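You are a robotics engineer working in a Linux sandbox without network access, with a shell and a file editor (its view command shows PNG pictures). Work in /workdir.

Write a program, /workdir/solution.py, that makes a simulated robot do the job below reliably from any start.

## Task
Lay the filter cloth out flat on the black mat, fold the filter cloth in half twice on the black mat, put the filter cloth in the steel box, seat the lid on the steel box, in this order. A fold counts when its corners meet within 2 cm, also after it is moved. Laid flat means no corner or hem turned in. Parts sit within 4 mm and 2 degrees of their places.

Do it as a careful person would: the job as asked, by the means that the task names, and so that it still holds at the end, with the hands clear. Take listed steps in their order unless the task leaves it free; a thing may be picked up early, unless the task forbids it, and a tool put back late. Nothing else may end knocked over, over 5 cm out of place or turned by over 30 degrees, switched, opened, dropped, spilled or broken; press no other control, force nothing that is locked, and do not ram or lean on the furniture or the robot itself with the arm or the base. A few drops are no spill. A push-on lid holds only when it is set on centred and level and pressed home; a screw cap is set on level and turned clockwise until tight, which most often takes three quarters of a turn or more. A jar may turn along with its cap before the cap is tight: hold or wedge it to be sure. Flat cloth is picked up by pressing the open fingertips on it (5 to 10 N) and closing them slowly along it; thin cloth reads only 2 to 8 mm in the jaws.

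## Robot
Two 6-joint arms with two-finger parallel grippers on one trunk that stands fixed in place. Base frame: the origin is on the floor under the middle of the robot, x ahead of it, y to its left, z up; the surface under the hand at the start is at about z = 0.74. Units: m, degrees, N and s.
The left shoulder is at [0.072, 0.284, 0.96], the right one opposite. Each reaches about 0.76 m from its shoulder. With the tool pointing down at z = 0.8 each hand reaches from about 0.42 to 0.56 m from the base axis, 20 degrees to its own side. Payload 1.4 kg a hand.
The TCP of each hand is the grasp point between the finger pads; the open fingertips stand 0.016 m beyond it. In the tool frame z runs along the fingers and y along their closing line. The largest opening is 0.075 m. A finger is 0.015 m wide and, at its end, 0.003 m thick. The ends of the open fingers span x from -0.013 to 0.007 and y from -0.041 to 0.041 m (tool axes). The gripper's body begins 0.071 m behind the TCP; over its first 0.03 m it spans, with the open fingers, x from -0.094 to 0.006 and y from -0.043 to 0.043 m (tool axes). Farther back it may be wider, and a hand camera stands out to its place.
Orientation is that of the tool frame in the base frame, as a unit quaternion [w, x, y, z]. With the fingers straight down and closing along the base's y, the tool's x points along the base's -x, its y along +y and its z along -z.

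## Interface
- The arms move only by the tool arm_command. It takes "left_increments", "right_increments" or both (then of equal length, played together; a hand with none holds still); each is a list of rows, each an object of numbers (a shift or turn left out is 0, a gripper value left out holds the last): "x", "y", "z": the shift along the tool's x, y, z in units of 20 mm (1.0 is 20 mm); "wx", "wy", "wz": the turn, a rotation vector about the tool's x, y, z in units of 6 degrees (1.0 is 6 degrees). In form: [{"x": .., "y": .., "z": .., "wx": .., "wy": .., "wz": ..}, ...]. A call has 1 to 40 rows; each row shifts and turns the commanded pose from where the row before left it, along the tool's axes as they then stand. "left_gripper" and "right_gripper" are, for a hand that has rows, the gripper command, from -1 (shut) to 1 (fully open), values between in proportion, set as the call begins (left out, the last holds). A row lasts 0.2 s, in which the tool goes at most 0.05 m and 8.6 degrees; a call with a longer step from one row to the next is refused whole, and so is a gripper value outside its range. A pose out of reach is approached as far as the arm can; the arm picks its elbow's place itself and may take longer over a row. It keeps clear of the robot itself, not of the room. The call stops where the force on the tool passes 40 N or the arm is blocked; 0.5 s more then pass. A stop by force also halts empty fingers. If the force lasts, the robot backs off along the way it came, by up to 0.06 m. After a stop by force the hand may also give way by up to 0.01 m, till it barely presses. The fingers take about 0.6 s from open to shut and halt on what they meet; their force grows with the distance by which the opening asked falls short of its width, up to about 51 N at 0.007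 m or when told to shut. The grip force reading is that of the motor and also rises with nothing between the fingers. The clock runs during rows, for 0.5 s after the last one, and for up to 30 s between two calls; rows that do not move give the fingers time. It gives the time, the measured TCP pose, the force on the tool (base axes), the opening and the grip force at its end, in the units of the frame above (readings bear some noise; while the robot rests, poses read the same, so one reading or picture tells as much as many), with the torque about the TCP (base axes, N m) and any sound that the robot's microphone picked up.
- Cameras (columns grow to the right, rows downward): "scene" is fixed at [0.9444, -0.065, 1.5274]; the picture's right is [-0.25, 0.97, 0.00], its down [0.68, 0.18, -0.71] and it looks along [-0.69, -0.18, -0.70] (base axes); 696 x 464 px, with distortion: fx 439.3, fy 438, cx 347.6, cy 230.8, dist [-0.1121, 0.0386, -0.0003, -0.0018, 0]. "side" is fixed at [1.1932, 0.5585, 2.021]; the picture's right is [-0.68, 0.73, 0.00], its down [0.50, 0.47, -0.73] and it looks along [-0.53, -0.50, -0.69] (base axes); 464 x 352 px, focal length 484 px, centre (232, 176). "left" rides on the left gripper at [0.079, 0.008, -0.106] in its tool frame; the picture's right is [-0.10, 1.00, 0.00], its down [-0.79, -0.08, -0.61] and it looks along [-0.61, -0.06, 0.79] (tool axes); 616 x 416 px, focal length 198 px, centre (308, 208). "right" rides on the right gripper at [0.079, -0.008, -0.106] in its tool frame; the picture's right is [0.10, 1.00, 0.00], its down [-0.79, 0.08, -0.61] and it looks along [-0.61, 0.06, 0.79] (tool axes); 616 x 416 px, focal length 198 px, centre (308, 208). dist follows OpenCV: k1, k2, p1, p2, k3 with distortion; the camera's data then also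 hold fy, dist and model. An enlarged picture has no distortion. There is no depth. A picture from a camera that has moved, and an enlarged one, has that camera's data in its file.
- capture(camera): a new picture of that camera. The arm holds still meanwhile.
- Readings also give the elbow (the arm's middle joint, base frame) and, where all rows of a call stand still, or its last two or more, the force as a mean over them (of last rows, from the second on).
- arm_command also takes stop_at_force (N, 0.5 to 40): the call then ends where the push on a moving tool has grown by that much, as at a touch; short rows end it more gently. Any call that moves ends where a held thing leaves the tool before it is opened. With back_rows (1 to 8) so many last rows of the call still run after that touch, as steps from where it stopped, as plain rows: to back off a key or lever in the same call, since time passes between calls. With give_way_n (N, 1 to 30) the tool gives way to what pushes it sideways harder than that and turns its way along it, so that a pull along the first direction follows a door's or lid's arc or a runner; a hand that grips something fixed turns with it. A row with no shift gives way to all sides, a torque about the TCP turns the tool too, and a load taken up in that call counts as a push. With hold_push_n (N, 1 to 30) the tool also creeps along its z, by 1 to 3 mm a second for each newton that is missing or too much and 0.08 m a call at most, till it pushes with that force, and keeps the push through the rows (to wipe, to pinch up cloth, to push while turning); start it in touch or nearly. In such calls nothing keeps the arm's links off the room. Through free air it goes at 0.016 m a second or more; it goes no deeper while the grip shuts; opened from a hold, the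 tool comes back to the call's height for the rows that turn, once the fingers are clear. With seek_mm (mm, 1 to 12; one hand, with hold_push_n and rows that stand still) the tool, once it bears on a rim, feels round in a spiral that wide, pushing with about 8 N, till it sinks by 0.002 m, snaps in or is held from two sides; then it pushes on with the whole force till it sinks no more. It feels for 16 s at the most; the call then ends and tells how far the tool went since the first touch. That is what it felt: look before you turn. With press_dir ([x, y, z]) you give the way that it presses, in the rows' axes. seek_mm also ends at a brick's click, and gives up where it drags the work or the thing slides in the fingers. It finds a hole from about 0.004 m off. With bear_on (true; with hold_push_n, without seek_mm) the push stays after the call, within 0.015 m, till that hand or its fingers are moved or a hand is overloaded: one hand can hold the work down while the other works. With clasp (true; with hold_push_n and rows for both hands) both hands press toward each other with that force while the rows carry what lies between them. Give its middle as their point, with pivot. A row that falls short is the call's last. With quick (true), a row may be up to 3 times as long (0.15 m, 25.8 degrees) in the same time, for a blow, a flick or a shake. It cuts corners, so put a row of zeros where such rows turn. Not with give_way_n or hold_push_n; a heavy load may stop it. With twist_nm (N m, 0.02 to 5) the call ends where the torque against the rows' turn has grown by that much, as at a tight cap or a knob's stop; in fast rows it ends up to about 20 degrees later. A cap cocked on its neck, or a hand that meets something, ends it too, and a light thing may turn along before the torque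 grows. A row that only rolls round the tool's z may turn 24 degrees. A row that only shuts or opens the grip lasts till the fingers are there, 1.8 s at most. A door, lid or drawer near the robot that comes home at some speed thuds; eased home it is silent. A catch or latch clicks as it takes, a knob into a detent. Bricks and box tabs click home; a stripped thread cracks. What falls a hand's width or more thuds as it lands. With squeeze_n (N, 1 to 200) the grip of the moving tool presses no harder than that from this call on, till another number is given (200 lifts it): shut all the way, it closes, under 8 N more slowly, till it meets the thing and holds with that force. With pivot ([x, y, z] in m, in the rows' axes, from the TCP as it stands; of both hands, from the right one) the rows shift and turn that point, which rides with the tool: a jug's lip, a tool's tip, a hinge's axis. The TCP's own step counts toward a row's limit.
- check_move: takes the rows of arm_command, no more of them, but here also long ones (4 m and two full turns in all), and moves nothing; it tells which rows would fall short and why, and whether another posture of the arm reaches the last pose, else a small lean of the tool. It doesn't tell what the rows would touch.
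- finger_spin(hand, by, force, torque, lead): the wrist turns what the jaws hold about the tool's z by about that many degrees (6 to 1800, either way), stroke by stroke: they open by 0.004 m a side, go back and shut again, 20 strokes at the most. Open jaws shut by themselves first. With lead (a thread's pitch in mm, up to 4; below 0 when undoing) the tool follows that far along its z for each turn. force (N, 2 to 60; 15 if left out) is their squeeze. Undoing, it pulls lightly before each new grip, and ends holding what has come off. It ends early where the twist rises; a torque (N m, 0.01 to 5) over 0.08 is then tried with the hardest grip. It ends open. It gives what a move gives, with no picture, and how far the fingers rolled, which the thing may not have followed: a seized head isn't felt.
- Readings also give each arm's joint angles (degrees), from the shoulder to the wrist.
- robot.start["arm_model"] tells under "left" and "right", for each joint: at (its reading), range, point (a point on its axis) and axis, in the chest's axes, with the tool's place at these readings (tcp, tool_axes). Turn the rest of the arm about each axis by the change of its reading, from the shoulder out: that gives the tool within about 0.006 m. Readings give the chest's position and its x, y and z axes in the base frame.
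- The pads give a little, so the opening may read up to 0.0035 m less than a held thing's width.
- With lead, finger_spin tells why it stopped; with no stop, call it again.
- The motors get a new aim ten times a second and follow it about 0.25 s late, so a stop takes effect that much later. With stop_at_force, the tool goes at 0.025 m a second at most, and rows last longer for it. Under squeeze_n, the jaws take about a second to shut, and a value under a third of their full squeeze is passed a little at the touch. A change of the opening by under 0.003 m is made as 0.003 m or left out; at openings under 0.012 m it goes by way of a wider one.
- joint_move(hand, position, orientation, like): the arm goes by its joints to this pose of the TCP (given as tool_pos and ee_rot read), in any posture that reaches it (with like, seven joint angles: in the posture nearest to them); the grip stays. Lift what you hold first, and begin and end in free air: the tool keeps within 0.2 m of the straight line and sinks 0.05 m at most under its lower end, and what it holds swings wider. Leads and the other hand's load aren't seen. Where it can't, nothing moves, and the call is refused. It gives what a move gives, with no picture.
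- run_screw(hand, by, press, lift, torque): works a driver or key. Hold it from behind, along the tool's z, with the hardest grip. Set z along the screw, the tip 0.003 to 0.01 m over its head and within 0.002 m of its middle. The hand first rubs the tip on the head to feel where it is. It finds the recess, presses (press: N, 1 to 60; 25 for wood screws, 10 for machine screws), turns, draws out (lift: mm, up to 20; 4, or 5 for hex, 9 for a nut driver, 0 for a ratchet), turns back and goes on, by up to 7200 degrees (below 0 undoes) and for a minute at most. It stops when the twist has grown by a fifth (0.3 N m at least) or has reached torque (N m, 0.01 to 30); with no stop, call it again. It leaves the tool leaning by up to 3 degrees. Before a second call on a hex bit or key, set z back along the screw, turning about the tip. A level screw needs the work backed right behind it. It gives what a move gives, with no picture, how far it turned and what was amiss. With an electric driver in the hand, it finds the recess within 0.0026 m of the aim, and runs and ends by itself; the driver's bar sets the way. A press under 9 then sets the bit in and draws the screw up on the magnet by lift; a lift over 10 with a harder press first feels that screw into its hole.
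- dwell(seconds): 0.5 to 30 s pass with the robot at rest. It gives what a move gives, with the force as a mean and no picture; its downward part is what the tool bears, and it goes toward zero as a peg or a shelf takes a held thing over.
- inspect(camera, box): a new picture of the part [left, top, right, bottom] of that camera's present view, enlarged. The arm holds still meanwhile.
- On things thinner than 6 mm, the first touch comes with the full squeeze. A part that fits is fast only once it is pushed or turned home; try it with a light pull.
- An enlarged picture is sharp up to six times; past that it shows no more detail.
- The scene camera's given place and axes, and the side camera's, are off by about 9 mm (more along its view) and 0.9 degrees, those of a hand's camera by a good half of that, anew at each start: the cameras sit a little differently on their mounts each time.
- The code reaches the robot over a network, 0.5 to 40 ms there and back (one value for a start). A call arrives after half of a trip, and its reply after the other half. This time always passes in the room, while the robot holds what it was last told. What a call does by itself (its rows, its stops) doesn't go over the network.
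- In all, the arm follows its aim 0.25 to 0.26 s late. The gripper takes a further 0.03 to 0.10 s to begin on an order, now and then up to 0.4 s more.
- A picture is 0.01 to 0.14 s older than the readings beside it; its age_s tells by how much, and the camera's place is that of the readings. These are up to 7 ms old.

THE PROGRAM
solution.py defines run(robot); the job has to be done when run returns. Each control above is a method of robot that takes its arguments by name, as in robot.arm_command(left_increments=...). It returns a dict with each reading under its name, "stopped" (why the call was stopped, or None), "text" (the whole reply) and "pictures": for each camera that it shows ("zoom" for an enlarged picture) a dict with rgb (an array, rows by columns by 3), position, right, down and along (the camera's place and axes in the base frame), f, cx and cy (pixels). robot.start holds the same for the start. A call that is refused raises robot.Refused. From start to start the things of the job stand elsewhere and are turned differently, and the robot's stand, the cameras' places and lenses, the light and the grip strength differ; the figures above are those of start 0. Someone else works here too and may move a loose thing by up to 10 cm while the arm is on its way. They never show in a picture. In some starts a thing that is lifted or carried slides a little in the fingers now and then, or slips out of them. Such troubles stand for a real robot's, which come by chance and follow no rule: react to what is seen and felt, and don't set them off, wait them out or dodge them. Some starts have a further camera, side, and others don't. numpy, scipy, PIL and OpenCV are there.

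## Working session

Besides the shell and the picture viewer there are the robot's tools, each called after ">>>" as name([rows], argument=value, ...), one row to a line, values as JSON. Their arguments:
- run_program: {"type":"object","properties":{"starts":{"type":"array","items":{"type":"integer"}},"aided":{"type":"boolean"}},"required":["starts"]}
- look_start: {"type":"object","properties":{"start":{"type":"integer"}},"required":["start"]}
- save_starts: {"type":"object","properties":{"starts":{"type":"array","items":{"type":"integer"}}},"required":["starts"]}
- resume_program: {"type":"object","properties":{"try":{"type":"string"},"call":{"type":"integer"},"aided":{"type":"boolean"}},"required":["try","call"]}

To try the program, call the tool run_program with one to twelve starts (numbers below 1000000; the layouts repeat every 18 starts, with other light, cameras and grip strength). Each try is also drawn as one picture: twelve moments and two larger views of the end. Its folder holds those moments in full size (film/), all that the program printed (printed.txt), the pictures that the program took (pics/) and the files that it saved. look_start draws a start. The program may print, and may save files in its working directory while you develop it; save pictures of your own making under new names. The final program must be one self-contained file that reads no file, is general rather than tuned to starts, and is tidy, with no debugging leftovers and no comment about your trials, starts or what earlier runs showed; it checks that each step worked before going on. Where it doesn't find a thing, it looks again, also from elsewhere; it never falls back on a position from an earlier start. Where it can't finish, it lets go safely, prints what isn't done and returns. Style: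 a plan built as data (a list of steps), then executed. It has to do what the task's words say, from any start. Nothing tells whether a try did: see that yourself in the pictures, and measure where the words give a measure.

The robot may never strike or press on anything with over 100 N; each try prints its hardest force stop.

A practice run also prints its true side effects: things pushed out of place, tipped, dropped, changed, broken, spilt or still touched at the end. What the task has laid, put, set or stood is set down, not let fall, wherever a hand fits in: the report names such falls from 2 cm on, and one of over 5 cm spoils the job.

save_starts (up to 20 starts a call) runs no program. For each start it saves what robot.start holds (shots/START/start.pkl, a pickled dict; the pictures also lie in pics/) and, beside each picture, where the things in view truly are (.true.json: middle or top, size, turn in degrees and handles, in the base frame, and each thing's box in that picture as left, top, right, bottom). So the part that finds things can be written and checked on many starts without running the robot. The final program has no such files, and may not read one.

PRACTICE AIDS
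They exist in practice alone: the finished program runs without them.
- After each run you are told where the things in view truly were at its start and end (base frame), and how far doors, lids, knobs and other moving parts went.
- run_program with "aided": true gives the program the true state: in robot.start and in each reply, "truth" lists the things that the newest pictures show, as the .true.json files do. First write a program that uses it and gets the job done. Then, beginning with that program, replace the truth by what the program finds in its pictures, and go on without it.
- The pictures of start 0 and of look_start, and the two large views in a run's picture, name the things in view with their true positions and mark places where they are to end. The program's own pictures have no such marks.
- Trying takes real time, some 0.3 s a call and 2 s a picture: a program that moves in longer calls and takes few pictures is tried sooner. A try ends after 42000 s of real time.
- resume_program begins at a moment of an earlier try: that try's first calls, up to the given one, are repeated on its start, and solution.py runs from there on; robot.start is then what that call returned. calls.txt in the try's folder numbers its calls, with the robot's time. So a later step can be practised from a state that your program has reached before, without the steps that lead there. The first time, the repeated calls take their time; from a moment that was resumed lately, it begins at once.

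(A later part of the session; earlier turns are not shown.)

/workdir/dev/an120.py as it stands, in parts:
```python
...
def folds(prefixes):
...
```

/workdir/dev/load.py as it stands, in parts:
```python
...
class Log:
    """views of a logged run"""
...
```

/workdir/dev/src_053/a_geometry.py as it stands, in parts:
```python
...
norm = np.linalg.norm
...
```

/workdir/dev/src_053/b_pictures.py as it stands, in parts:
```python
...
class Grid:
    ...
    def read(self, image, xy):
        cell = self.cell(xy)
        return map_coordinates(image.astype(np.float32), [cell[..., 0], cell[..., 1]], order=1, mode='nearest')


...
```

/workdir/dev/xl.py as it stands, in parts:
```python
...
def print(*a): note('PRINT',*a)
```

```bash
cd /workdir && python3 - <<'E'
exec(open('dev/load.py').read())
for run,n in(('050_start185',264),('033_start28',142),('035_start64',287),('036_start77',138),('037_start100',225),('030_start17',108)):
    M=Log(run); e=M.by[n]; a=e['args']; print(run,{k:(len(v) if isinstance(v,list) else v) for k,v in a.items()},e['reply']['right_wrist_force'],e['reply']['right_tool_pos'])
    T=open(f'runs/{run}/notes.txt').read().split('\n'); i=next(i for i,l in enumerate(T) if 'blocked' in l); print('\n'.join('    '+l[:150] for l in T[i-2:i+3]))
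E
sed -n '/#### seat the lid on the box 1/,$p' runs/053_start199/notes.txt | grep -v "boxed\|shape\|quad" | cut -c1-210; cat src/j_lid.py
```

```text
050_start185 {'left_increments': 11, 'right_increments': 11} [-4.1, -1.5, -0.9] [0.5466, -0.076, 0.7994]
    [262 289s]    held Scoop l sw0 op40 st2.4 ld8 sl0.85 | w24 z11 pinch 31 tool [[5, 4, 0], [11, 4, -5]]
    [263 289s]    held Scoop r sw0 op40 st2.4 ld8 sl0.85 | w24 z1 pinch 26 tool [[-61, 82, 48], [-61, 90, 49]]
    [264 293s] !! stopped in row 11 (right hand): the arm was blocked; the commanded pose is now the measured one
    [267 304s] PRINT fold the cloth in half again: a layer was left behind
    [274 308s] == area 0.0498 open 0.490 top 0.766 [[162, 90, 1], [-153, 69, 9], [-162, 61, 4], [152, 90, 11]] D [13, 14, 306, 315, 316, 325]
033_start28 {'left_gripper': -0.09333333333333327, 'right_gripper': -0.09333333333333327, 'left_increments': 15, 'right_increments': 15} [7.7, 3.2, -0.7] [0.5669, -0.0926, 0.8171]
    [141 168s] #### spread the cloth out 5
    [141 168s] hem cost 8.294
    [142 174s] !! stopped in row 15 (right hand): the arm was blocked; the commanded pose is now the measured one
    [151 179s] == area 0.0798 open 0.780 top 0.773 [[131, 178, 28], [150, -117, 1], [-168, -80, 18], [-82, 120, 17]] D [218, 221, 297, 321, 332, 395]
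    [151 179s] #### spread the cloth out 6
035_start64 {'left_gripper': -0.09333333333333327, 'right_gripper': -0.09333333333333327, 'left_increments': 15, 'right_increments': 15} [3.0, 0.2, 1.0] [0.5901, -0.1028, 0.8392]
    [286 396s] #### spread the cloth out 11
    [286 396s] hem cost 1.947
    [287 401s] !! stopped in row 15 (right hand): the arm was blocked; the commanded pose is now the measured one
    [296 407s] == area 0.0952 open 0.910 top 0.767 [[159, -137, 1], [180, 177, 1], [-115, 100, 6], [-154, -96, 1]] D [200, 305, 315, 316, 362, 431]
    [296 407s] quad sides [335, 311, 323, 251] bulge [19, 4, 4, 2] blunt [7, 3, 0, 13] angle [100, 89, 94, 93]
036_start77 {'left_gripper': -0.09333333333333327, 'right_gripper': -0.09333333333333327, 'left_increments': 15, 'right_increments': 15} [6.1, 1.6, 0.7] [0.5988, -0.1667, 0.8351]
    [137 170s] #### spread the cloth out 5
    [137 170s] hem cost 2.079
    [138 175s] !! stopped in row 15 (right hand): the arm was blocked; the commanded pose is now the measured one
    [147 180s] == area 0.1032 open 0.990 top 0.756 [[122, -151, 4], [-192, -132, 1], [-194, 180, 2], [120, 164, 1]] D [312, 314, 315, 315, 430, 458]
    [147 180s] quad sides [312, 310, 327, 304] bulge [6, 7, 18, 2] blunt [0, 0, 5, 1] angle [92, 104, 90, 108]
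037_start100 {'left_gripper': 0.06666666666666665, 'right_gripper': 0.06666666666666665, 'left_increments': 15, 'right_increments': 15} [3.4, 0.9, 0.8] [0.5937, -0.0228, 0.8394]
    [224 253s] #### fold the cloth in half again 1
    [224 253s] fold plan 2.646 [-144, 106] [-150, -47]
    [225 259s] !! stopped in row 15 (right hand): the arm was blocked; the commanded pose is now the measured one
    [225 259s] PRINT fold the cloth in half again: the corners cannot be taken
    [234 264s] == area 0.0519 open 0.500 top 0.751 [[171, -56, 1], [-154, -53, 2], [-158, -50, 1], [167, -60, 1]] D [5, 6, 321, 325, 325, 329]
030_start17 {'left_gripper': -0.6533333333333333, 'right_gripper': -0.6533333333333333, 'squeeze_n': 30, 'left_increments': 8, 'right_increments': 8} [0.3, 0.5, 0.9] [0.6183, 0.0473, 0.761]
    [101 127s]  miss [-8, -6] [4, 2]
    [104 130s]  miss [-3, 0]
    [108 135s] !! stopped in row 8 (right hand): the arm was blocked (hand on something outside); the commanded pose is now the measured one
    [109 135s]    peek l L1 cont op46 lean0 p7 sl0.85 ld6 tl0 true0 w13 z0 [10] z [22] push [34]
    [110 135s]    peek r L1 cont op46 lean8 p7 sl0 ld0 tl48 true0 w13 z0 [6] z [6] push [0]
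[398 406s] #### seat the lid on the box 1
[398 406s] knob tilt 34
[404 410s]    before grip | true-box [329.  -1.] 4.0d z-44.0 tilt 0 | thought [-0.3 -1.4] -0.4d z0.1 sl[ 0.1 -0.4] | seen [-0.  -2.2] -0.5d z-0.1 sl[ 0.4 -0.9]
[415 422s]    carried | true-box [191.   2.] 0.0d z37.0 tilt 1 | thought [ 0.4 -3.6] -0.1d z0.9 sl[ 1.4 -0.4] | seen [-0.8 -0.1] 0.4d z-1.9 sl[1.7 0.5]
[415 422s]    beside [-0.5 -1.1] -0.1d z0.3 sl[-0. -0.]
[420 425s]    carried | true-box [ 2. -2.] -1.0d z39.0 tilt 2 | thought [0.2 0.3] 0.6d z-2.0 sl[ 1.5 -0.8] | seen [ 0.3 -0.5] 0.3d z-0.6 sl[ 0.7 -0.9]
[420 425s]    under lid [-0.4 -1.1] -0.0d z0.3 sl[-0.  0.]
[427 433s]    unloaded | true-box [-2.  3.] 0.0d z10.0 tilt 2 | thought [-0.6  0.4] 0.3d z-0.5 sl[ 1.3 -0.4] | aim [-3, 2] box [-100, -317]
[429 434s]    let go | true-box [-2.  2.] 0.0d z3.0 tilt 2 | thought [-0.6  1.4] 0.3d z6.5 sl[ 1.3 -0.4] | aim [-3, 2] box [-100, -317]
[430 435s]    nudged 1 [-3, 0, -4]
[431 435s]    nudged aside | true-box [-2.  1.] 0.0d z3.0 tilt 2 | thought [  0.  -13.9] -2.4d z10.4 sl[ 1.8 -1.8] | aim [-3, 2] box [-100, -317]
[434 438s]    behind | true-box [-2.  1.] 0.0d z3.0 tilt 2 | thought [-43.7  -0.9] -1.2d z8.2 sl[-6.7  3. ] | aim [-3, 2] box [-100, -317]
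[435 440s]    nudged 1 [-10, 0, -12]
[436 440s]    nudged ahead | true-box [-2.  1.] 0.0d z3.0 tilt 2 | thought [-8.3 -1.3] 0.9d z19.9 sl[-3.3  1.8] | aim [-3, 2] box [-100, -317]
[443 446s] == area 0.0000 open 0.250 top 0.775 [[-16, -260, 33], [-1, -245, 14], [-6, -248, 26], [-16, -256, 29]] D [6, 13, 13, 17, 24, 28]
[443 446s] knob [838, 833, 833, 938, 909]
[453 454s]    END | true-box [-2.  1.] 0.0d z3.0 tilt 2 | thought [ 0.3 -0.1] 0.2d z0.8 sl[0.  1.4] | seen [0.6 0.4] 0.1d z0.0 sl[0.  1.6]
[453 454s] #### seat the lid on the box 2
[453 454s] knob tilt 2
[459 459s]    before grip | true-box [-2.  1.] 0.0d z3.0 tilt 2 | thought [ 0.3 -0.1] 0.2d z0.8 sl[0.  1.4] | seen [ 0.2 -0.4] -0.0d z0.1 sl[0.1 1.2]
[470 470s]    carried | true-box [192.   1.] 0.0d z46.0 tilt 2 | thought [-0.3 -0.1] -0.1d z-0.6 sl[ 1.9 -0.6] | seen [ 2.4 -0.8] -0.1d z-0.6 sl[1.8 1. ]
[470 470s]    beside [-0.4 -1. ] -0.0d z0.2 sl[-0.  -0.1]
[475 473s]    carried | true-box [0. 6.] 0.0d z35.0 tilt 1 | thought [ 1.  -4.6] -0.0d z0.8 sl[ 1.1 -0.3] | seen [-0.3  0.1] -0.1d z-0.5 sl[1.1 0.4]
[475 473s]    under lid [-0.8 -1. ] 0.0d z0.2 sl[-0.  0.]
[482 480s]    unloaded | true-box [ 1. -6.] 0.0d z12.0 tilt 2 | thought [-0.3 -0.2] -0.1d z-1.0 sl[ 1.7 -0.8] | aim [-3, -4] box [-100, -317]
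[484 481s]    let go | true-box [ 1. -6.] 0.0d z6.0 tilt 2 | thought [-0.3 -0.1] -0.1d z5.0 sl[ 1.7 -0.9] | aim [-3, -4] box [-100, -317]
[485 483s]    nudged 1 [-7, -5, -7]
[486 483s]    nudged aside | true-box [ 1. -6.] 0.0d z6.0 tilt 2 | thought [-5.2 19.6] 3.0d z12.1 sl[ 1.7 -0.1] | aim [-3, -4] box [-100, -317]
[489 485s]    behind | true-box [ 1. -6.] 0.0d z6.0 tilt 2 | thought [-37.6  23.2] -0.3d z6.3 sl[ 2.9 -1.5] | aim [-3, -4] box [-100, -317]
[490 487s]    nudged 1 [-10, 0, -9]
[491 487s]    nudged ahead | true-box [ 1. -6.] 0.0d z6.0 tilt 2 | thought [-0.4 22.6] 1.9d z15.0 sl[ 8.2 -2.8] | aim [-3, -4] box [-100, -317]
[498 493s] == area 0.0000 open 0.250 top 0.773 [[-15, -259, 31], [-1, -245, 14], [-5, -247, 25], [-15, -255, 28]] D [5, 12, 13, 17, 22, 26]
[508 499s]    END | true-box [ 1. -6.] 0.0d z6.0 tilt 2 | thought [ 0.3 -1.3] 0.0d z0.6 sl[ 1.6 -1.7] | seen [ 0.6 -0.8] 0.1d z0.0 sl[ 1.6 -1.8]
[508 499s] #### seat the lid on the box 3
[508 499s] knob tilt 2
[514 504s]    before grip | true-box [ 1. -6.] 0.0d z6.0 tilt 2 | thought [ 0.3 -1.3] 0.0d z0.6 sl[ 1.6 -1.7] | seen [ 0.3 -1.4] 0.0d z-0.1 sl[ 1.5 -2. ]
[521 514s] !! stopped in row 3 (right hand): the held thing left the tool; the commanded pose is now the measured one
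[521 514s] PRINT seat the lid on the box: the lid is not in the hand
[529 520s] == area 0.0000 open 0.250 top 0.774 [[-14, -259, 32], [-1, -245, 14], [-4, -247, 25], [-15, -255, 28]] D [6, 12, 14, 17, 22, 26]
[539 527s]    END | true-box [11. -9.] 1.0d z0.0 tilt 0 | thought [-0.7 -1.3] -0.4d z0.7 sl[-0.  -0.1] | seen [-0.3 -0.4] -0.4d z0.1 sl[-0.1 -0.3]
[539 527s]    ridges 0.000 None 0.777 0.000
[539 527s]    ridges 0.000 0.773 0.785 None
[539 527s] #### seat the lid on the box 4
[539 527s] knob tilt 2
[545 532s]    before grip | true-box [11. -9.] 1.0d z0.0 tilt 0 | thought [-0.7 -1.3] -0.4d z0.7 sl[-0.  -0.1] | seen [-0.7 -1.3] -0.4d z-0.2 sl[-0.1 -0.6]
[555 542s]    carried | true-box [191.   1.] -1.0d z29.0 tilt 0 | thought [-1.4 -1. ] 1.2d z2.7 sl[0.1 0.1] | seen [ 1.5 -0.4] 0.6d z-1.3 sl[0.7 1.1]
[555 542s]    beside [ 0.2 -0.5] -0.1d z0.2 sl[-0.  -0.1]
[560 545s]    carried | true-box [-1.  5.] 0.0d z26.0 tilt 1 | thought [ 0.8 -3.7] 0.1d z-0.6 sl[-0.4  0.2] | seen [-0.6 -0.3] 0.2d z-0.5 sl[-1.1  0.2]
[560 545s]    under lid [-0.4 -0.6] 0.1d z0.1 sl[-0.  0.]
[566 550s]    unloaded | true-box [-4. -4.] 0.0d z6.0 tilt 1 | thought [-0.6 -0.1] -0.2d z-1.9 sl[-0.3  0. ] | aim [-3, -3] box [-100, -317]
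[568 552s]    let go | true-box [-4. -4.] 0.0d z6.0 tilt 2 | thought [-0.7 -0. ] -0.2d z-3.7 sl[-0.3  0. ] | aim [-3, -3] box [-100, -317]
[569 553s]    nudged 1 [-4, -4, 1]
[570 553s]    nudged aside | true-box [-2.  0.] 0.0d z3.0 tilt 2 | thought [-6.6 13.1] 2.1d z-1.9 sl[-1.5  1. ] | aim [-3, -3] box [-100, -317]
[573 556s]    behind | true-box [-2.  0.] 0.0d z3.0 tilt 2 | thought [-37.1  13.7] -0.0d z7.0 sl[-0.7  0.3] | aim [-3, -3] box [-100, -317]
[574 558s]    nudged 1 [5, -2, -1]
[575 559s]    nudged 2 [5, -2, -1]
[576 560s]    nudged 3 [-1, -1, -4]
[577 560s]    nudged ahead | true-box [ 1. -1.] 0.0d z0.0 tilt 0 | thought [-15.1  16. ] 1.9d z13.6 sl[1.4 0.3] | aim [-5, -3] box [-98, -317]
[584 565s] == area 0.0000 open 0.250 top 0.773 [[-11, -259, 31], [1, -245, 11], [-1, -247, 23], [-12, -254, 28]] D [6, 12, 14, 18, 23, 27]
[594 571s]    END | true-box [ 2. -1.] 0.0d z0.0 tilt 0 | thought [-0.4 -1.2] -0.0d z0.4 sl[ 0.2 -0.4] | seen [-0.2 -1.1] 0.1d z0.5 sl[-0.2  0. ]
[594 571s]    ridges 0.000 None 0.000 0.000
[594 571s]    ridges 0.000 0.000 0.000 None
[594 571s] LEFT UNDONE []


# ---------------------------------------------------------------- the lid

LID_WEIGHT = 4.0
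KNOB_BITE = 0.012
KNOB_WIDTHS = (0.024, 0.036)
CARRY_HEIGHT = LID_ON_BOX + 0.028
SEATING_SHY = 0.003
NUDGE = 0.008
FINGER_FRONT = 0.006


def overhead_pose(hand, square, ahead):
    """A pose from which the hand's camera looks down on the square, so far ahead of its middle."""
    way = hand.outward(square.middle)
    facing = way + np.pi / 2 + wrap(square.yaw - way, np.pi / 2)
    axes = grip_axes(facing, rad(20), facing - rad(120))
    camera = at(square.middle + ahead * direction(facing), square.height + 0.39)
    return hand.reach(camera + axes @ (TCP_TO_TIP - hand.survey.mount[hand.name][0]), axes)


def knob_joints(hand, lid, axes, back=0.0, rise=0.0):
    return hand.joints(at(lid.middle, lid.height + KNOB_MIDDLE + rise) + (KNOB_BITE - back) * axes[:, 2], axes)


def knob_axes(hand, lid, goals):
    """The most upright axes with which the hand holds the knob both here and at the goals."""
    for elbow, intrusion in ((ELBOW_SPARE + rad(5), 0.0), (ELBOW_SPARE, 0.0), (0.0, 0.0), (0.0, 0.006), (0.0, 0.012)):
        for tilt in rad(np.arange(0, 53, 2)):
            for swing in rad([0, 15, -15, 30, -30]):
                axes = grip_axes(hand.outward(lid.middle) + swing, tilt)
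                poses = (knob_joints(hand, place, about_z(wrap(place.yaw - lid.yaw, np.pi / 2)) @ axes, rise=rise)
                         for place in [lid] + goals for rise in (0.004, CARRY_HEIGHT - place.height))
                if all(q[2] > elbow and hand.can_take(q, intrusion) for q in poses):
                    return axes
    raise Failed('the lid is out of reach')


class Carried:
    """The lid in a hand, as it was last seen."""

    def __init__(self, hand, lid):
        self.hand = hand
        self.fix(lid)

    def fix(self, lid):
        tip, axes = self.hand.pose()
        level = turn(np.r_[left_of(lid.slope), 0])
        self.lid = lid
        self.offset, self.axes = level @ (tip - at(lid.middle, lid.height)), level @ axes

    def joints(self, xy, height, yaw):
        turned = about_z(wrap(yaw - self.lid.yaw, np.pi / 2))
        return self.hand.joints(at(xy, height) + turned @ self.offset, turned @ self.axes)

    def expected(self):
        """Where the lid is now, if it has not slid."""
        tip, axes = self.hand.pose()
        turned = axes @ self.axes.T
        middle = tip - turned @ self.offset
        return Square(middle, self.lid.yaw + heading(turned[:, 0]), LID_HALF, middle[2] - MAT_Z, -turned[:2, 2])

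    def held(self):
        return KNOB_WIDTHS[0] < self.hand.width < KNOB_WIDTHS[1]

    def move(self, rig, stops, speed, **extras):
        went = rig.line({self.hand: [self.joints(*stop) for stop in stops]}, speed, **extras)
        if not went or not self.held():
            raise Failed('the lid met something' if self.held() else 'the lid is not in the hand')

    def look(self, views):
        """Learn from these pictures how the lid has slid in the hand."""
        lid = self.expected()
        near = 2.0 * (norm(SEARCH_GRID.xy - lid.middle, axis=-1) < 0.025)
        seen = fit_lid(views, lid) or fit_lid(views, search_square(
            views, LID_HALF, lid.height, lid.yaw + rad(np.arange(-15, 16, 3)), near)[0])
        stage_lid('carried', lid, seen)
        self.fix(seen or lid)
        return self.expected()

    def set_down(self, rig, place):
        """Carry the lid to this place on the table, lower it and let it go."""
        now = self.expected()
        self.move(rig, [(now.middle, CARRY_HEIGHT, now.yaw), (place.middle, CARRY_HEIGHT, place.yaw),
                        (place.middle, LID_ON_TABLE + 0.015, place.yaw)], 0.12)
        self.move(rig, [(place.middle, LID_ON_TABLE, place.yaw)], 0.03)
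        leave_knob(rig)


def take_lid(job, goals):
    """Grip the knob and lift the lid clear of the box's rim."""
    rig, hand, lid = job.rig, job.rig.right, job.lid
    for name in ('lid', 'knob', 'box') if lid.height > BOX_RIM - 0.01 else ('lid', 'knob'):
        rig.obstacles.pop(name, None)
    axes, rise = knob_axes(hand, lid, goals), 0.0 if lid.half else 0.004
    note('knob tilt', round(np.degrees(np.arccos(-axes[2, 2]))))
    rig.travel({hand: knob_joints(hand, lid, axes, 0.05, 0.03), rig.left: watch_pose(rig.left, goals[0].middle)},
               openings={hand: 0.065})
    if lid.half:
        views = rig.close_views([rig.left], [at(lid.middle, lid.height)], 0.17) + [rig.glance(hand)]
        lid = fit_lid(views, lid)
        stage_lid('before grip', job.lid, lid)
        if lid is None:
            job.lid = find_lid(views, job.box) or job.lid
            raise Failed('the lid is no longer where it was')
    if not rig.line({hand: [knob_joints(hand, lid, axes, back, rise + 0.1 * back) for back in (0.03, 0)]}, speed=0.07):
        raise Failed('the fingers met the lid')
    rig.settle([hand], 0.002)
    rig.grip({hand: 0.0}, rows=4, squeeze_n=200)
    closing = unit(axes[:2, 1])
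    middle = lid.middle + ((hand.tip[:2] - lid.middle) @ closing) * closing
    job.carried = carried = Carried(hand, Square(middle, lid.yaw, LID_HALF, lid.height))
    carried.move(rig, [(middle, lid.height + 0.002, lid.yaw)], 0.05)
    hand.burden = LID_WEIGHT
    carried.move(rig, [(middle, lid.height + 0.015, lid.yaw), (middle, CARRY_HEIGHT + 6 * rise, lid.yaw)], 0.1)
    return carried


def draw_back(rig, hand):
    tip, axes = hand.pose()
    rig.line({hand: [hand.reach(tip - 0.035 * axes[:, 2] + 0.03 * UP, axes, hand.q)]}, speed=0.12)


def leave_knob(rig):
    hand = rig.right
    hand.burden = 0.0
    rig.play({hand: [hand.q]})
    rig.grip({hand: 0.06}, rows=3)
    draw_back(rig, hand)


def parking_place(job):
    """A place on the table behind the box, clear of the mat."""
    behind = max(job.box.corners()[:, 0].max() + LID_HALF + 0.03, np.clip(job.lid.middle[0], 0.135, 0.18))
    return Square((behind, -0.34), 0.0, LID_HALF, LID_ON_TABLE)


def lid_aside(job):
    site = Square(job.site.middle, heading(job.site.ahead), CLOTH_SIDE / 2)
    corners = job.lid.corners()
    return site.outside(np.linspace(corners, np.roll(corners, 1, 0), 20)).min() > 0.022


def park_lid(job):
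    place = parking_place(job)
    take_lid(job, [place]).set_down(job.rig, place)


def bring_over_box(job, carried, beside):
    """Measure the box with the lid held beside it, and carry the lid over it; again if the box moves meanwhile."""
    rig, last = job.rig, None
    for _ in range(3):
        carried.move(rig, [(beside.middle, CARRY_HEIGHT, beside.yaw)], 0.15)
        views = rig.close_views([rig.left], [at(job.box.middle, BOX_RIM), at(beside.middle, BOX_RIM)], 0.19)
        lid = carried.look(views)
        box = fit_box(hide(views, lid), job.box) or find_box(views, lid)
        stage_box('beside', box)
        if box is None:
            break
        job.box = box
        carried.move(rig, [(box.middle, CARRY_HEIGHT, box.yaw)], 0.12)
        views = rig.close_views([rig.left], [at(box.middle, BOX_RIM)], 0.15)
        under = fit_box(hide(views, carried.look(views)), box)
        stage_box('under lid', under)
        if any(other and norm(other.middle - box.middle) < most for other, most in ((under, 0.012), (last, 0.003))):
            return box
        last = box
    raise Failed('the box is not where it was')


def nudge(rig, hand, way, length):
    """Move the fingertips so far this level way, pushing harder where they fall short."""
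    push, end = np.r_[way, 0], hand.tip + length * np.r_[way, 0]
    goal = hand.shifted(hand.q, end)
    for force in (1, 2, 3, 4.5):
        rig.line({hand: [goal]}, speed=0.025, loads={hand: hand.bearing(force * push)})
        note('   nudged', force, np.array([(end - hand.tip) @ push, (end - hand.tip) @ np.r_[left_of(way), 0], end[2] - hand.tip[2]]))
        if (end - hand.tip) @ push < 0.002:
            break


def seat_lid(job):
    """Set the lid down a little short of its place, and nudge it sideways and then ahead, so that its lip drops in."""
    rig, hand, box = job.rig, job.rig.right, job.box
    beside = Square(box.middle + [0.19, 0], box.yaw, LID_HALF, CARRY_HEIGHT)
    carried = take_lid(job, [Square(box.middle, box.yaw, LID_HALF, LID_ON_BOX), beside])
    box = bring_over_box(job, carried, beside)
    facing = heading(-hand.pose()[1][:, 0])
    ahead = direction(facing + wrap(box.yaw - facing, np.pi / 2))
    aside = left_of(ahead) * (-1) ** job.tries[seat_lid]
    aim = box.middle - SEATING_SHY * (ahead + aside)
    carried.move(rig, [(aim, LID_ON_BOX + 0.013, box.yaw)], 0.05, rows=3)
    rig.settle([hand], 0.0012, 3)
    carried.move(rig, [(aim, LID_ON_BOX + 0.003, box.yaw)], 0.02)
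    hand.burden = 0.0
    rig.play({hand: [hand.q]})
    stage_lid('unloaded', carried.expected(), None, aim)
    (tip, axes), knob, play = hand.pose(), carried.expected().middle, 0.005
    rig.grip({hand: 2 * (KNOB_RADIUS + play)}, rows=3)
    stage_lid('let go', carried.expected(), None, aim)
    nudge(rig, hand, aside, play + NUDGE)
    stage_lid('nudged aside', carried.expected(), None, aim)
    knob = at(knob + max((hand.tip - tip)[:2] @ aside - play, 0) * aside, LID_ON_BOX + KNOB_MIDDLE + 0.002)
    behind = knob - (KNOB_RADIUS + FINGER_FRONT + 0.012) * np.r_[ahead, 0]
    ready = hand.reach(behind, axes, hand.q)
    rig.line({hand: [ready]}, speed=0.06, openings={hand: 0.06})
    rig.grip({hand: 0.013}, rows=2)
    stage_lid('behind', carried.expected(), None, aim)
    nudge(rig, hand, ahead, (behind - hand.tip)[:2] @ ahead + 0.018 + NUDGE)
    stage_lid('nudged ahead', carried.expected(), None, aim)
    rig.line({hand: [ready]}, speed=0.08)
    draw_back(rig, hand)


def seated(job):
    """Whether the lid lies level on the rim, and no part of the rim shows beside it from above."""
    rig, lid = job.rig, job.lid
    if not lid.half or lid.height < BOX_RIM or norm(lid.middle - job.box.middle) > 0.03:
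        return False
    above = []
    for ahead in (-0.01, 0.06):
        rig.travel({rig.right: overhead_pose(rig.right, lid, ahead)})
        above.append(rig.zoom(rig.look('right'), [at(lid.middle, lid.height)], 0.14))
    lid = fit_lid(rig.close_views([rig.left], [at(lid.middle, lid.height)], 0.14) + above, lid)
    stage_lid('END', job.lid, lid)
    return (lid is not None and lid.height < LID_ON_BOX + 0.0018 and norm(lid.slope) < rad(0.85)
            and not any([rim_shows(view, lid) for view in above]))
```

```bash
cd /workdir; grep -h "snap end" runs/053*/notes.txt | cut -c1-200; grep -h -A1 "snap end" runs/053*/notes.txt | grep area | cut -c1-160
```

```text
[359 359s]   snap end pic356 [[-111, 126, 25], [-131, 140, 2], [-115, 135, 16], [-113, 129, 27]] D [4, 13, 13, 22, 33, 34] tips [-119, 119, 24] [-116, 6, 19] w [25, 24]
[631 661s]   snap end pic628 [[-199, 119, 14], [-201, 123, 1], [-211, 136, 6], [-201, 121, 15]] D [3, 14, 14, 17, 20, 22] tips [-207, 113, 14] [-199, 0, 14] w [25, 20]
[285 338s]   snap end pic282 [[-209, 129, 10], [-212, 134, 1], [-206, 116, 23], [-206, 122, 26]] D [7, 11, 18, 19, 28, 29] tips [-208, 108, 18] [-198, -5, 19] w [29, 23]
[319 367s]   snap end pic316 [[-212, 6, 5], [-215, 11, 6], [-202, 18, 25], [-203, 14, 28]] D [5, 6, 24, 25, 25, 26] tips [-201, 144, 16] [-203, 28, 20] w [19, 25]
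[240 270s]   snap end pic237 [[-194, -46, 1], [-189, -30, 31], [-185, -35, 32], [-186, -34, 1]] D [6, 14, 30, 31, 34, 34] tips [-183, 89, 20] [-188, -22, 21] w [22, 25]
[238 259s]   snap end pic235 [[-128, -38, 18], [-138, -48, 33], [-139, -56, 10], [-141, -51, 1]] D [10, 21, 23, 24, 25, 32] tips [-129, 80, 15] [-133, -31, 17] w [21, 21]
[412 465s]   snap end pic409 [[-192, -56, 6], [-194, -59, 6], [-187, -49, 24], [-191, -62, 35]] D [4, 17, 20, 22, 29, 30] tips [-177, 76, 19] [-183, -42, 15] w [25, 25]
[470 485s]   snap end pic467 [[-200, -59, 16], [-201, -49, 1], [-192, -56, 33], [-201, -52, 23]] D [10, 14, 18, 19, 22, 34] tips [-201, 78, 16] [-201, -43, 17] w [23, 19]
[593 702s]   snap end pic590 [[-140, -52, 16], [-146, -50, 1], [-136, -47, 25], [-141, -44, 25]] D [6, 11, 12, 16, 25, 26] tips [-132, 76, 15] [-137, -34, 16] w [25, 26]
[325 365s]   snap end pic322 [[-121, 69, 26], [-124, 72, 1], [-119, 75, 9], [-125, 64, 25]] D [6, 10, 18, 20, 25, 25] tips [-118, 61, 19] [-109, -56, 14] w [25, 21]
[443 553s]   snap end pic440 [[-187, -45, 9], [-174, -44, 31], [-170, -37, 23], [-192, -35, 1]] D [11, 14, 23, 26, 31, 36] tips [-170, 90, 18] [-178, -26, 17] w [23, 20]
[368 366s] == area 0.0258 open 0.250 top 0.764 [[-125, 136, 22], [-132, 141, 1], [-127, 143, 9], [-122, 139, 17]] D [7, 10, 10, 15, 19, 23]
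[640 674s] == area 0.0236 open 0.250 top 0.763 [[-212, 129, 21], [-201, 123, 1], [-212, 136, 3], [-214, 128, 17]] D [5, 16, 17, 19, 21, 24]
[294 345s] == area 0.0247 open 0.250 top 0.763 [[-210, 132, 3], [-212, 134, 2], [-216, 126, 12], [-212, 128, 9]] D [3, 5, 7, 9, 12, 13]
[328 375s] == area 0.0244 open 0.260 top 0.764 [[-212, 5, 3], [-216, 10, 3], [-210, 6, 15], [-211, 8, 14]] D [2, 6, 11, 12, 12, 14]
[249 277s] == area 0.0255 open 0.260 top 0.760 [[-194, -46, 1], [-199, -43, 13], [-197, -46, 6], [-187, -35, 1]] D [6, 8, 13, 13, 16, 19]
[247 268s] == area 0.0244 open 0.260 top 0.767 [[-138, -45, 15], [-149, -53, 9], [-140, -55, 7], [-141, -51, 1]] D [7, 9, 11, 13, 15, 16]
[421 473s] == area 0.0262 open 0.270 top 0.758 [[-193, -56, 3], [-194, -59, 1], [-190, -61, 10], [-197, -69, 1]] D [4, 9, 10, 10, 14, 14]
[479 494s] == area 0.0251 open 0.270 top 0.761 [[-208, -62, 8], [-202, -49, 1], [-206, -62, 16], [-207, -55, 16]] D [7, 8, 11, 16, 17, 20]
[602 710s] == area 0.0248 open 0.250 top 0.763 [[-143, -55, 8], [-146, -50, 1], [-152, -59, 12], [-151, -56, 1]] D [8, 9, 11, 11, 11, 15]
[334 374s] == area 0.0259 open 0.270 top 0.762 [[-128, 79, 8], [-125, 72, 1], [-119, 76, 2], [-133, 67, 10]] D [7, 10, 11, 13, 13, 18]
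```

```bash
cd /workdir && cat > dev/an136.py <<'E'
import sys,numpy as np
sys.path.insert(0,'/workdir/dev'); from an120 import folds
np.set_printoptions(linewidth=220,precision=2,suppress=True)
A=[]
for r in folds(sys.argv[1:]):
    if 'F1' not in r: continue
    s=np.array([1,r['hem'],1]); C=r['F1']*s; F=r['flat']*s
    if abs(C[1]-C[0]).max()>35 or abs(C[2]-C[3]).max()>35: continue
    ax=(F[2]+F[3]-F[0]-F[1])[:2]; ax/=np.linalg.norm(ax)
    A.append([*(C[1]-C[0])[:2],*(C[2]-C[3])[:2],(F[1]-F[0])[:2]@ax,(F[2]-F[3])[:2]@ax,np.degrees(np.arctan2(ax[1],ax[0])),r['hem'],r['par']=='W',*F[:,2],F[:,0].mean(),F[:,1].mean()])
A=np.array(A); print(len(A)); names='Nx Ny Fx Fy skewN skewF yaw hem W zNB zNT zFT zFB x y'.split()
print(names); print(A.mean(0)); print(A.std(0))
for i in range(4): print(names[i],np.corrcoef(A.T)[i])
E
python3 dev/an136.py 039 040 041 050 053
```

```text
65
['Nx', 'Ny', 'Fx', 'Fy', 'skewN', 'skewF', 'yaw', 'hem', 'W', 'zNB', 'zNT', 'zFT', 'zFB', 'x', 'y']
[ -1.29   3.75  -4.45  -4.71  -4.45  -4.86  -1.31   0.17   1.     6.4    3.94   4.06   3.58 -18.59   2.48]
[ 5.66  5.75  5.31  6.46  7.21  8.64  2.22  0.99  0.    4.51  3.86  4.14  3.61 34.38 24.36]
Nx [ 1.   -0.26  0.25 -0.16  0.26  0.08  0.21  0.05   nan -0.28  0.19 -0.14  0.03  0.32  0.08]
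Ny [-0.26  1.    0.27 -0.15 -0.28 -0.11 -0.28 -0.04   nan  0.28 -0.25 -0.2  -0.27 -0.19 -0.1 ]
Fx [ 0.25  0.27  1.    0.    0.42  0.56  0.24 -0.01   nan -0.14 -0.02 -0.43 -0.11  0.14  0.02]
Fy [-0.16 -0.15  0.    1.    0.27  0.41  0.3  -0.06   nan  0.09 -0.02 -0.08  0.01  0.14 -0.07]
numpy/lib/_function_base_impl.py:3065: RuntimeWarning: invalid value encountered in divide
  c /= stddev[:, None]
numpy/lib/_function_base_impl.py:3066: RuntimeWarning: invalid value encountered in divide
  c /= stddev[None, :]
```

```bash
cd /workdir && for d in runs/0[345]*; do [ -d $d/pics ] && { ls $d/pics | grep -q side || echo -n "$d "; }; done; echo; for d in shots/*; do ls $d $d/pics 2>/dev/null | grep -q side || echo -n "$d "; done; echo; ls shots | wc -l; cat src/e_setup.py; sed -n 1,167p src/c_survey.py
```

```text
runs/042_start139 runs/043_start139 runs/044_start139 runs/045_start139 runs/046_start139 runs/047_start139 runs/048_start139 runs/049_start139 runs/051_start139 runs/052_start139 

18


# ---------------------------------------------------------------- getting ready

def start_survey(robot):
    """Find the mat and fit the fixed cameras to it."""
    pictures = dict(robot.start['pictures'])
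    fixed = [name for name in ('scene', 'side') if name in pictures]
    for camera in fixed * 3:
        view = View(camera, pictures[camera])
        mat = find_mat(view)
        if mat is not None:
            break
        pictures[camera] = robot.capture(camera=camera)['pictures'][camera]
    else:
        raise Failed('the mat is not in view')
    survey = Survey(robot.start, *mat)
    survey.white[camera] = view.white
    for camera in fixed:
        view = survey.view(camera, pictures[camera])
        measure_white(view)
        survey.register(view)
        measure_white(view)
        survey.white[camera] = view.white
        survey.fixed[camera] = pictures[camera]
    return survey


def survey_poses(hand):
    """Poses high over the table from which the hand's camera sees the sides of the mat."""
    middle = hand.outward((0, 0))
    inward = -1 if hand.name == 'left' else 1
    poses = []
    for swing, reach, height, tilt, roll in ((-18, 0.33, 0.27, 8, 25), (-12, 0.42, 0.20, 12, -20),
                                             (-25, 0.47, 0.16, 20, 60), (-22, 0.40, 0.25, 42, 0)):
        way = middle + inward * rad(swing)
        poses.append(hand.reach(at(hand.foot[:2] + reach * direction(way), height),
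                                grip_axes(way + inward * rad(roll), rad(tilt), way)))
    return poses


def learn_arms(rig):
    """Show each hand's camera the mat from several poses."""
    views = {hand: [] for hand in rig.hands}
    for poses in zip(*[survey_poses(hand) for hand in rig.hands]):
        rig.swing(dict(zip(rig.hands, poses)))
        for hand in rig.hands:
            view = rig.look(hand.name)
            if view.registered and measure_white(view):
                rig.survey.white[hand.name] = view.white
            views[hand].append(view)
    for hand in rig.hands:
        rig.survey.register_fingers(hand.name, views[hand])


# ---------------------------------------------------------------- self-calibration

FINGER_ENDS = np.array([[0.005, -0.039, 0.016], [0.005, 0.039, 0.016]])
HANDS = ('left', 'right')


def robust_fit(residuals, covariance, guess, noise):
    """Most likely parameters under a Gaussian prior round zero and heavy-tailed residuals."""
    prior, x = np.linalg.inv(covariance), guess.copy()
    start = residuals(x)
    slopes = np.array([(residuals(x + 1e-5 * e) - start) / 1e-5 for e in np.eye(len(x))]).T
    for _ in range(8):
        error = residuals(x)
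        weight = 1 / (noise ** 2 + (1.4 * error) ** 2)
        information = prior + (slopes.T * weight) @ slopes
        x = x - np.linalg.solve(information, prior @ x + (slopes.T * weight) @ error)
    return x, np.linalg.inv(information)


class Survey:
    """A Kalman estimate of how the stand, the cameras and the joints truly sit, learnt from pictures."""

    def __init__(self, start, mat_middle, mat_turn):
        stand = np.r_[-about_z(-mat_turn)[:2, :2] @ mat_middle, -mat_turn]
        camera = [0.007] * 3 + [rad(0.7)] * 3
        arm = [rad(1.5)] * 6 + [0.002] * 3 + [rad(0.8)] * 3 + [0.004] * 3 + [rad(0.5)] * 3
        parts = [('stand', stand, [0.03, 0.03, rad(3)]), ('table', TABLE_SIDES, [0.008] * 4),
                 ('scene', np.zeros(6), camera), ('side', np.zeros(6), camera),
                 ('left', np.zeros(18), arm), ('right', np.zeros(18), arm)]
        ends = np.cumsum([len(mean) for _, mean, _ in parts])
        self.part = {name: np.arange(end - len(mean), end) for (name, mean, _), end in zip(parts, ends)}
        self.x = np.concatenate([mean for _, mean, _ in parts])
        self.covariance = np.diag(np.concatenate([spread for _, _, spread in parts]) ** 2)
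        self.foot, self.mount, self.white, self.fixed = {}, {}, {}, {}
        chest = np.array(start['chest position'])
        for name in HANDS:
            model, view = start['arm_model'][name], View(name, start['pictures'][name])
            axes = Rotation.from_matrix(np.transpose(model['tool_axes'])).as_matrix()
            self.foot[name] = chest + np.r_[model['point'][0][:2], 0]
            self.mount[name] = (axes.T @ (view.read_place - chest - model['tcp']), axes.T @ view.read_axes)
            body = view.tint()[int(0.92 * len(view.rgb)):, int(view.centre[0]) - 25:int(view.centre[0]) + 25]
            self.white[name] = np.median(body.reshape(-1, 2), 0) - GRIPPER_TINT

    def stand(self, x=None):
        tx, ty, angle = (self.x if x is None else x)[self.part['stand']]
        return np.array([tx, ty, 0]), about_z(angle)

    def foot_pose(self, name, x=None):
        x = self.x if x is None else x
        shift, swing = self.stand(x)
        own = x[self.part[name]]
        return shift + swing @ (self.foot[name] + own[6:9]), swing @ turn(own[9:12])

    def tool_pose(self, name, q, x=None):
        x = self.x if x is None else x
        foot, lean = self.foot_pose(name, x)
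        tcp, axes = chain(q + x[self.part[name]][:6])[3:]
        return foot + lean @ tcp, lean @ axes

    def joints_for(self, name, tcp, axes):
        foot, lean = self.foot_pose(name)
        return solve_chain(lean.T @ (tcp - foot), lean.T @ axes) - self.x[self.part[name]][:6]

    def mount_pose(self, name, x=None):
        own = (self.x if x is None else x)[self.part[name]]
        return self.mount[name][0] + own[12:15], turn(own[15:18]) @ self.mount[name][1]

    def camera_pose(self, view, x):
        if view.q is None:
            shift, swing = self.stand(x)
            own = x[self.part[view.camera]]
            return shift + swing @ (view.read_place + own[:3]), swing @ turn(own[3:]) @ view.read_axes
        tcp, axes = self.tool_pose(view.camera, view.q, x)
        place, camera_axes = self.mount_pose(view.camera, x)
        return tcp + axes @ place, axes @ camera_axes

    def view(self, camera, data):
        view = View(camera, data)
        view.white = self.white.get(camera, np.zeros(2))
        if camera in HANDS:
            place, camera_axes = self.mount[camera]
            axes = view.read_axes @ camera_axes.T
            view.q = solve_chain(view.read_place - axes @ place - self.foot[camera], axes)
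        view.place, view.axes = self.camera_pose(view, self.x)
        return view

    def slopes(self, function, names):
        """How a function of the estimate changes with the named parts of it."""
        slopes = np.zeros((len(function(self.x)), len(self.x)))
        for i in np.concatenate([self.part[name] for name in names]):
            step = np.eye(len(self.x))[i] * 1e-5
            slopes[:, i] = (function(self.x + step) - function(self.x - step)) / 2e-5
        return slopes

    def absorb(self, slopes, before, change, after):
        """Take in that a linear function of the estimate, spread as before, proved to be change, spread as after."""
        gain = self.covariance @ slopes.T @ np.linalg.inv(before)
        self.x = self.x + gain @ change
        self.covariance = self.covariance - gain @ (before - after) @ gain.T

    def register(self, view):
        """Fit the view's pose to the sides of the mat and the table, and learn from it."""
        place, axes, table = view.place, view.axes, self.x[self.part['table']]

        def deviation(x):
            other_place, other_axes = self.camera_pose(view, x)
            return np.r_[other_place - place, turn_vector(other_axes @ axes.T), x[self.part['table']] - table]

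        def pose(change):
            return place + change[:3], turn(change[3:6]) @ axes

        slopes = self.slopes(deviation, ('stand', 'table', view.camera))
        play = [0.0002] * 3 + [rad(0.01)] * 3 if view.q is None else [0.0012] * 3 + [rad(0.2)] * 3
        before = slopes @ self.covariance @ slopes.T + np.diag(np.r_[play, [0.001] * 4] ** 2)
        spread = np.sqrt(before.diagonal())
        widest = np.clip(2.5 * view.focal[0] * (spread[:3].max() / (place[2] - MAT_Z) + spread[3:6].max()), 6, 26)
        change = np.zeros(10)
        for reach in (widest, widest / 2.5, 3):
            view.place, view.axes = pose(change)
            found = find_sides(view, round(reach), table + change[6:])
            if len(found) < 15:
                view.place, view.axes = place, axes
                return False
            side, found_at = found[:, 0].astype(int), change[6:].copy()

            def residuals(trial):
                moved = ((side >= 4) * (trial[6:] - found_at)[side % 4])[:, None] * SIDE_NORMALS[side % 4]
                return ((view.project(found[:, 1:4] + moved, pose(trial)) - found[:, 4:6]) * found[:, 6:]).sum(1)

            change, after = robust_fit(residuals, before, change, max(reach / 5, 0.8))
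        if np.median(np.abs(residuals(change))) > 0.7 or change @ np.linalg.solve(before, change) > 45:
            view.place, view.axes = place, axes
            return False
        self.absorb(slopes, before, change, after)
        view.place, view.axes = pose(change)
        return True

    def register_fingers(self, name, views):
        """Learn where a hand's camera sits from the open fingers, which stay dark in every view."""
        view = views[0]
        bright = np.max([v.logs[..., 1] for v in views], 0)

        def ends(x):
            return view.project(FINGER_ENDS, self.mount_pose(name, x)).ravel()

        seen = []
        for u, v in ends(self.x).reshape(2, 2).astype(int):
            patch = cv2.resize(np.exp(bright[v - 20:v + 40, u - 24:u + 24]), None, fx=4, fy=4,
                               interpolation=cv2.INTER_CUBIC)
            dark, light = np.percentile(patch[160:], 10), np.median(patch[:80])
            _, labels, stats, _ = cv2.connectedComponentsWithStats(np.uint8(patch < 0.55 * dark + 0.45 * light))
            if light < 1.6 * dark or len(stats) < 2:
                return False
            rows, columns = np.nonzero(labels == 1 + stats[1:, cv2.CC_STAT_AREA].argmax())
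            if rows.min() == 0:
                return False
            seen += [u - 24 + (columns[rows < rows.min() + 6].mean() + 0.5) / 4, v - 20 + rows.min() / 4 - 0.5]
        slopes, noise = self.slopes(ends, (name,)), np.eye(4) * 0.8 ** 2
        before = slopes @ self.covariance @ slopes.T
        share = before @ np.linalg.inv(before + noise)
        surprise = seen - ends(self.x)
        if surprise @ np.linalg.solve(before + noise, surprise) > 30:
            return False
        self.absorb(slopes, before, share @ surprise, before - share @ before)
        return True
```

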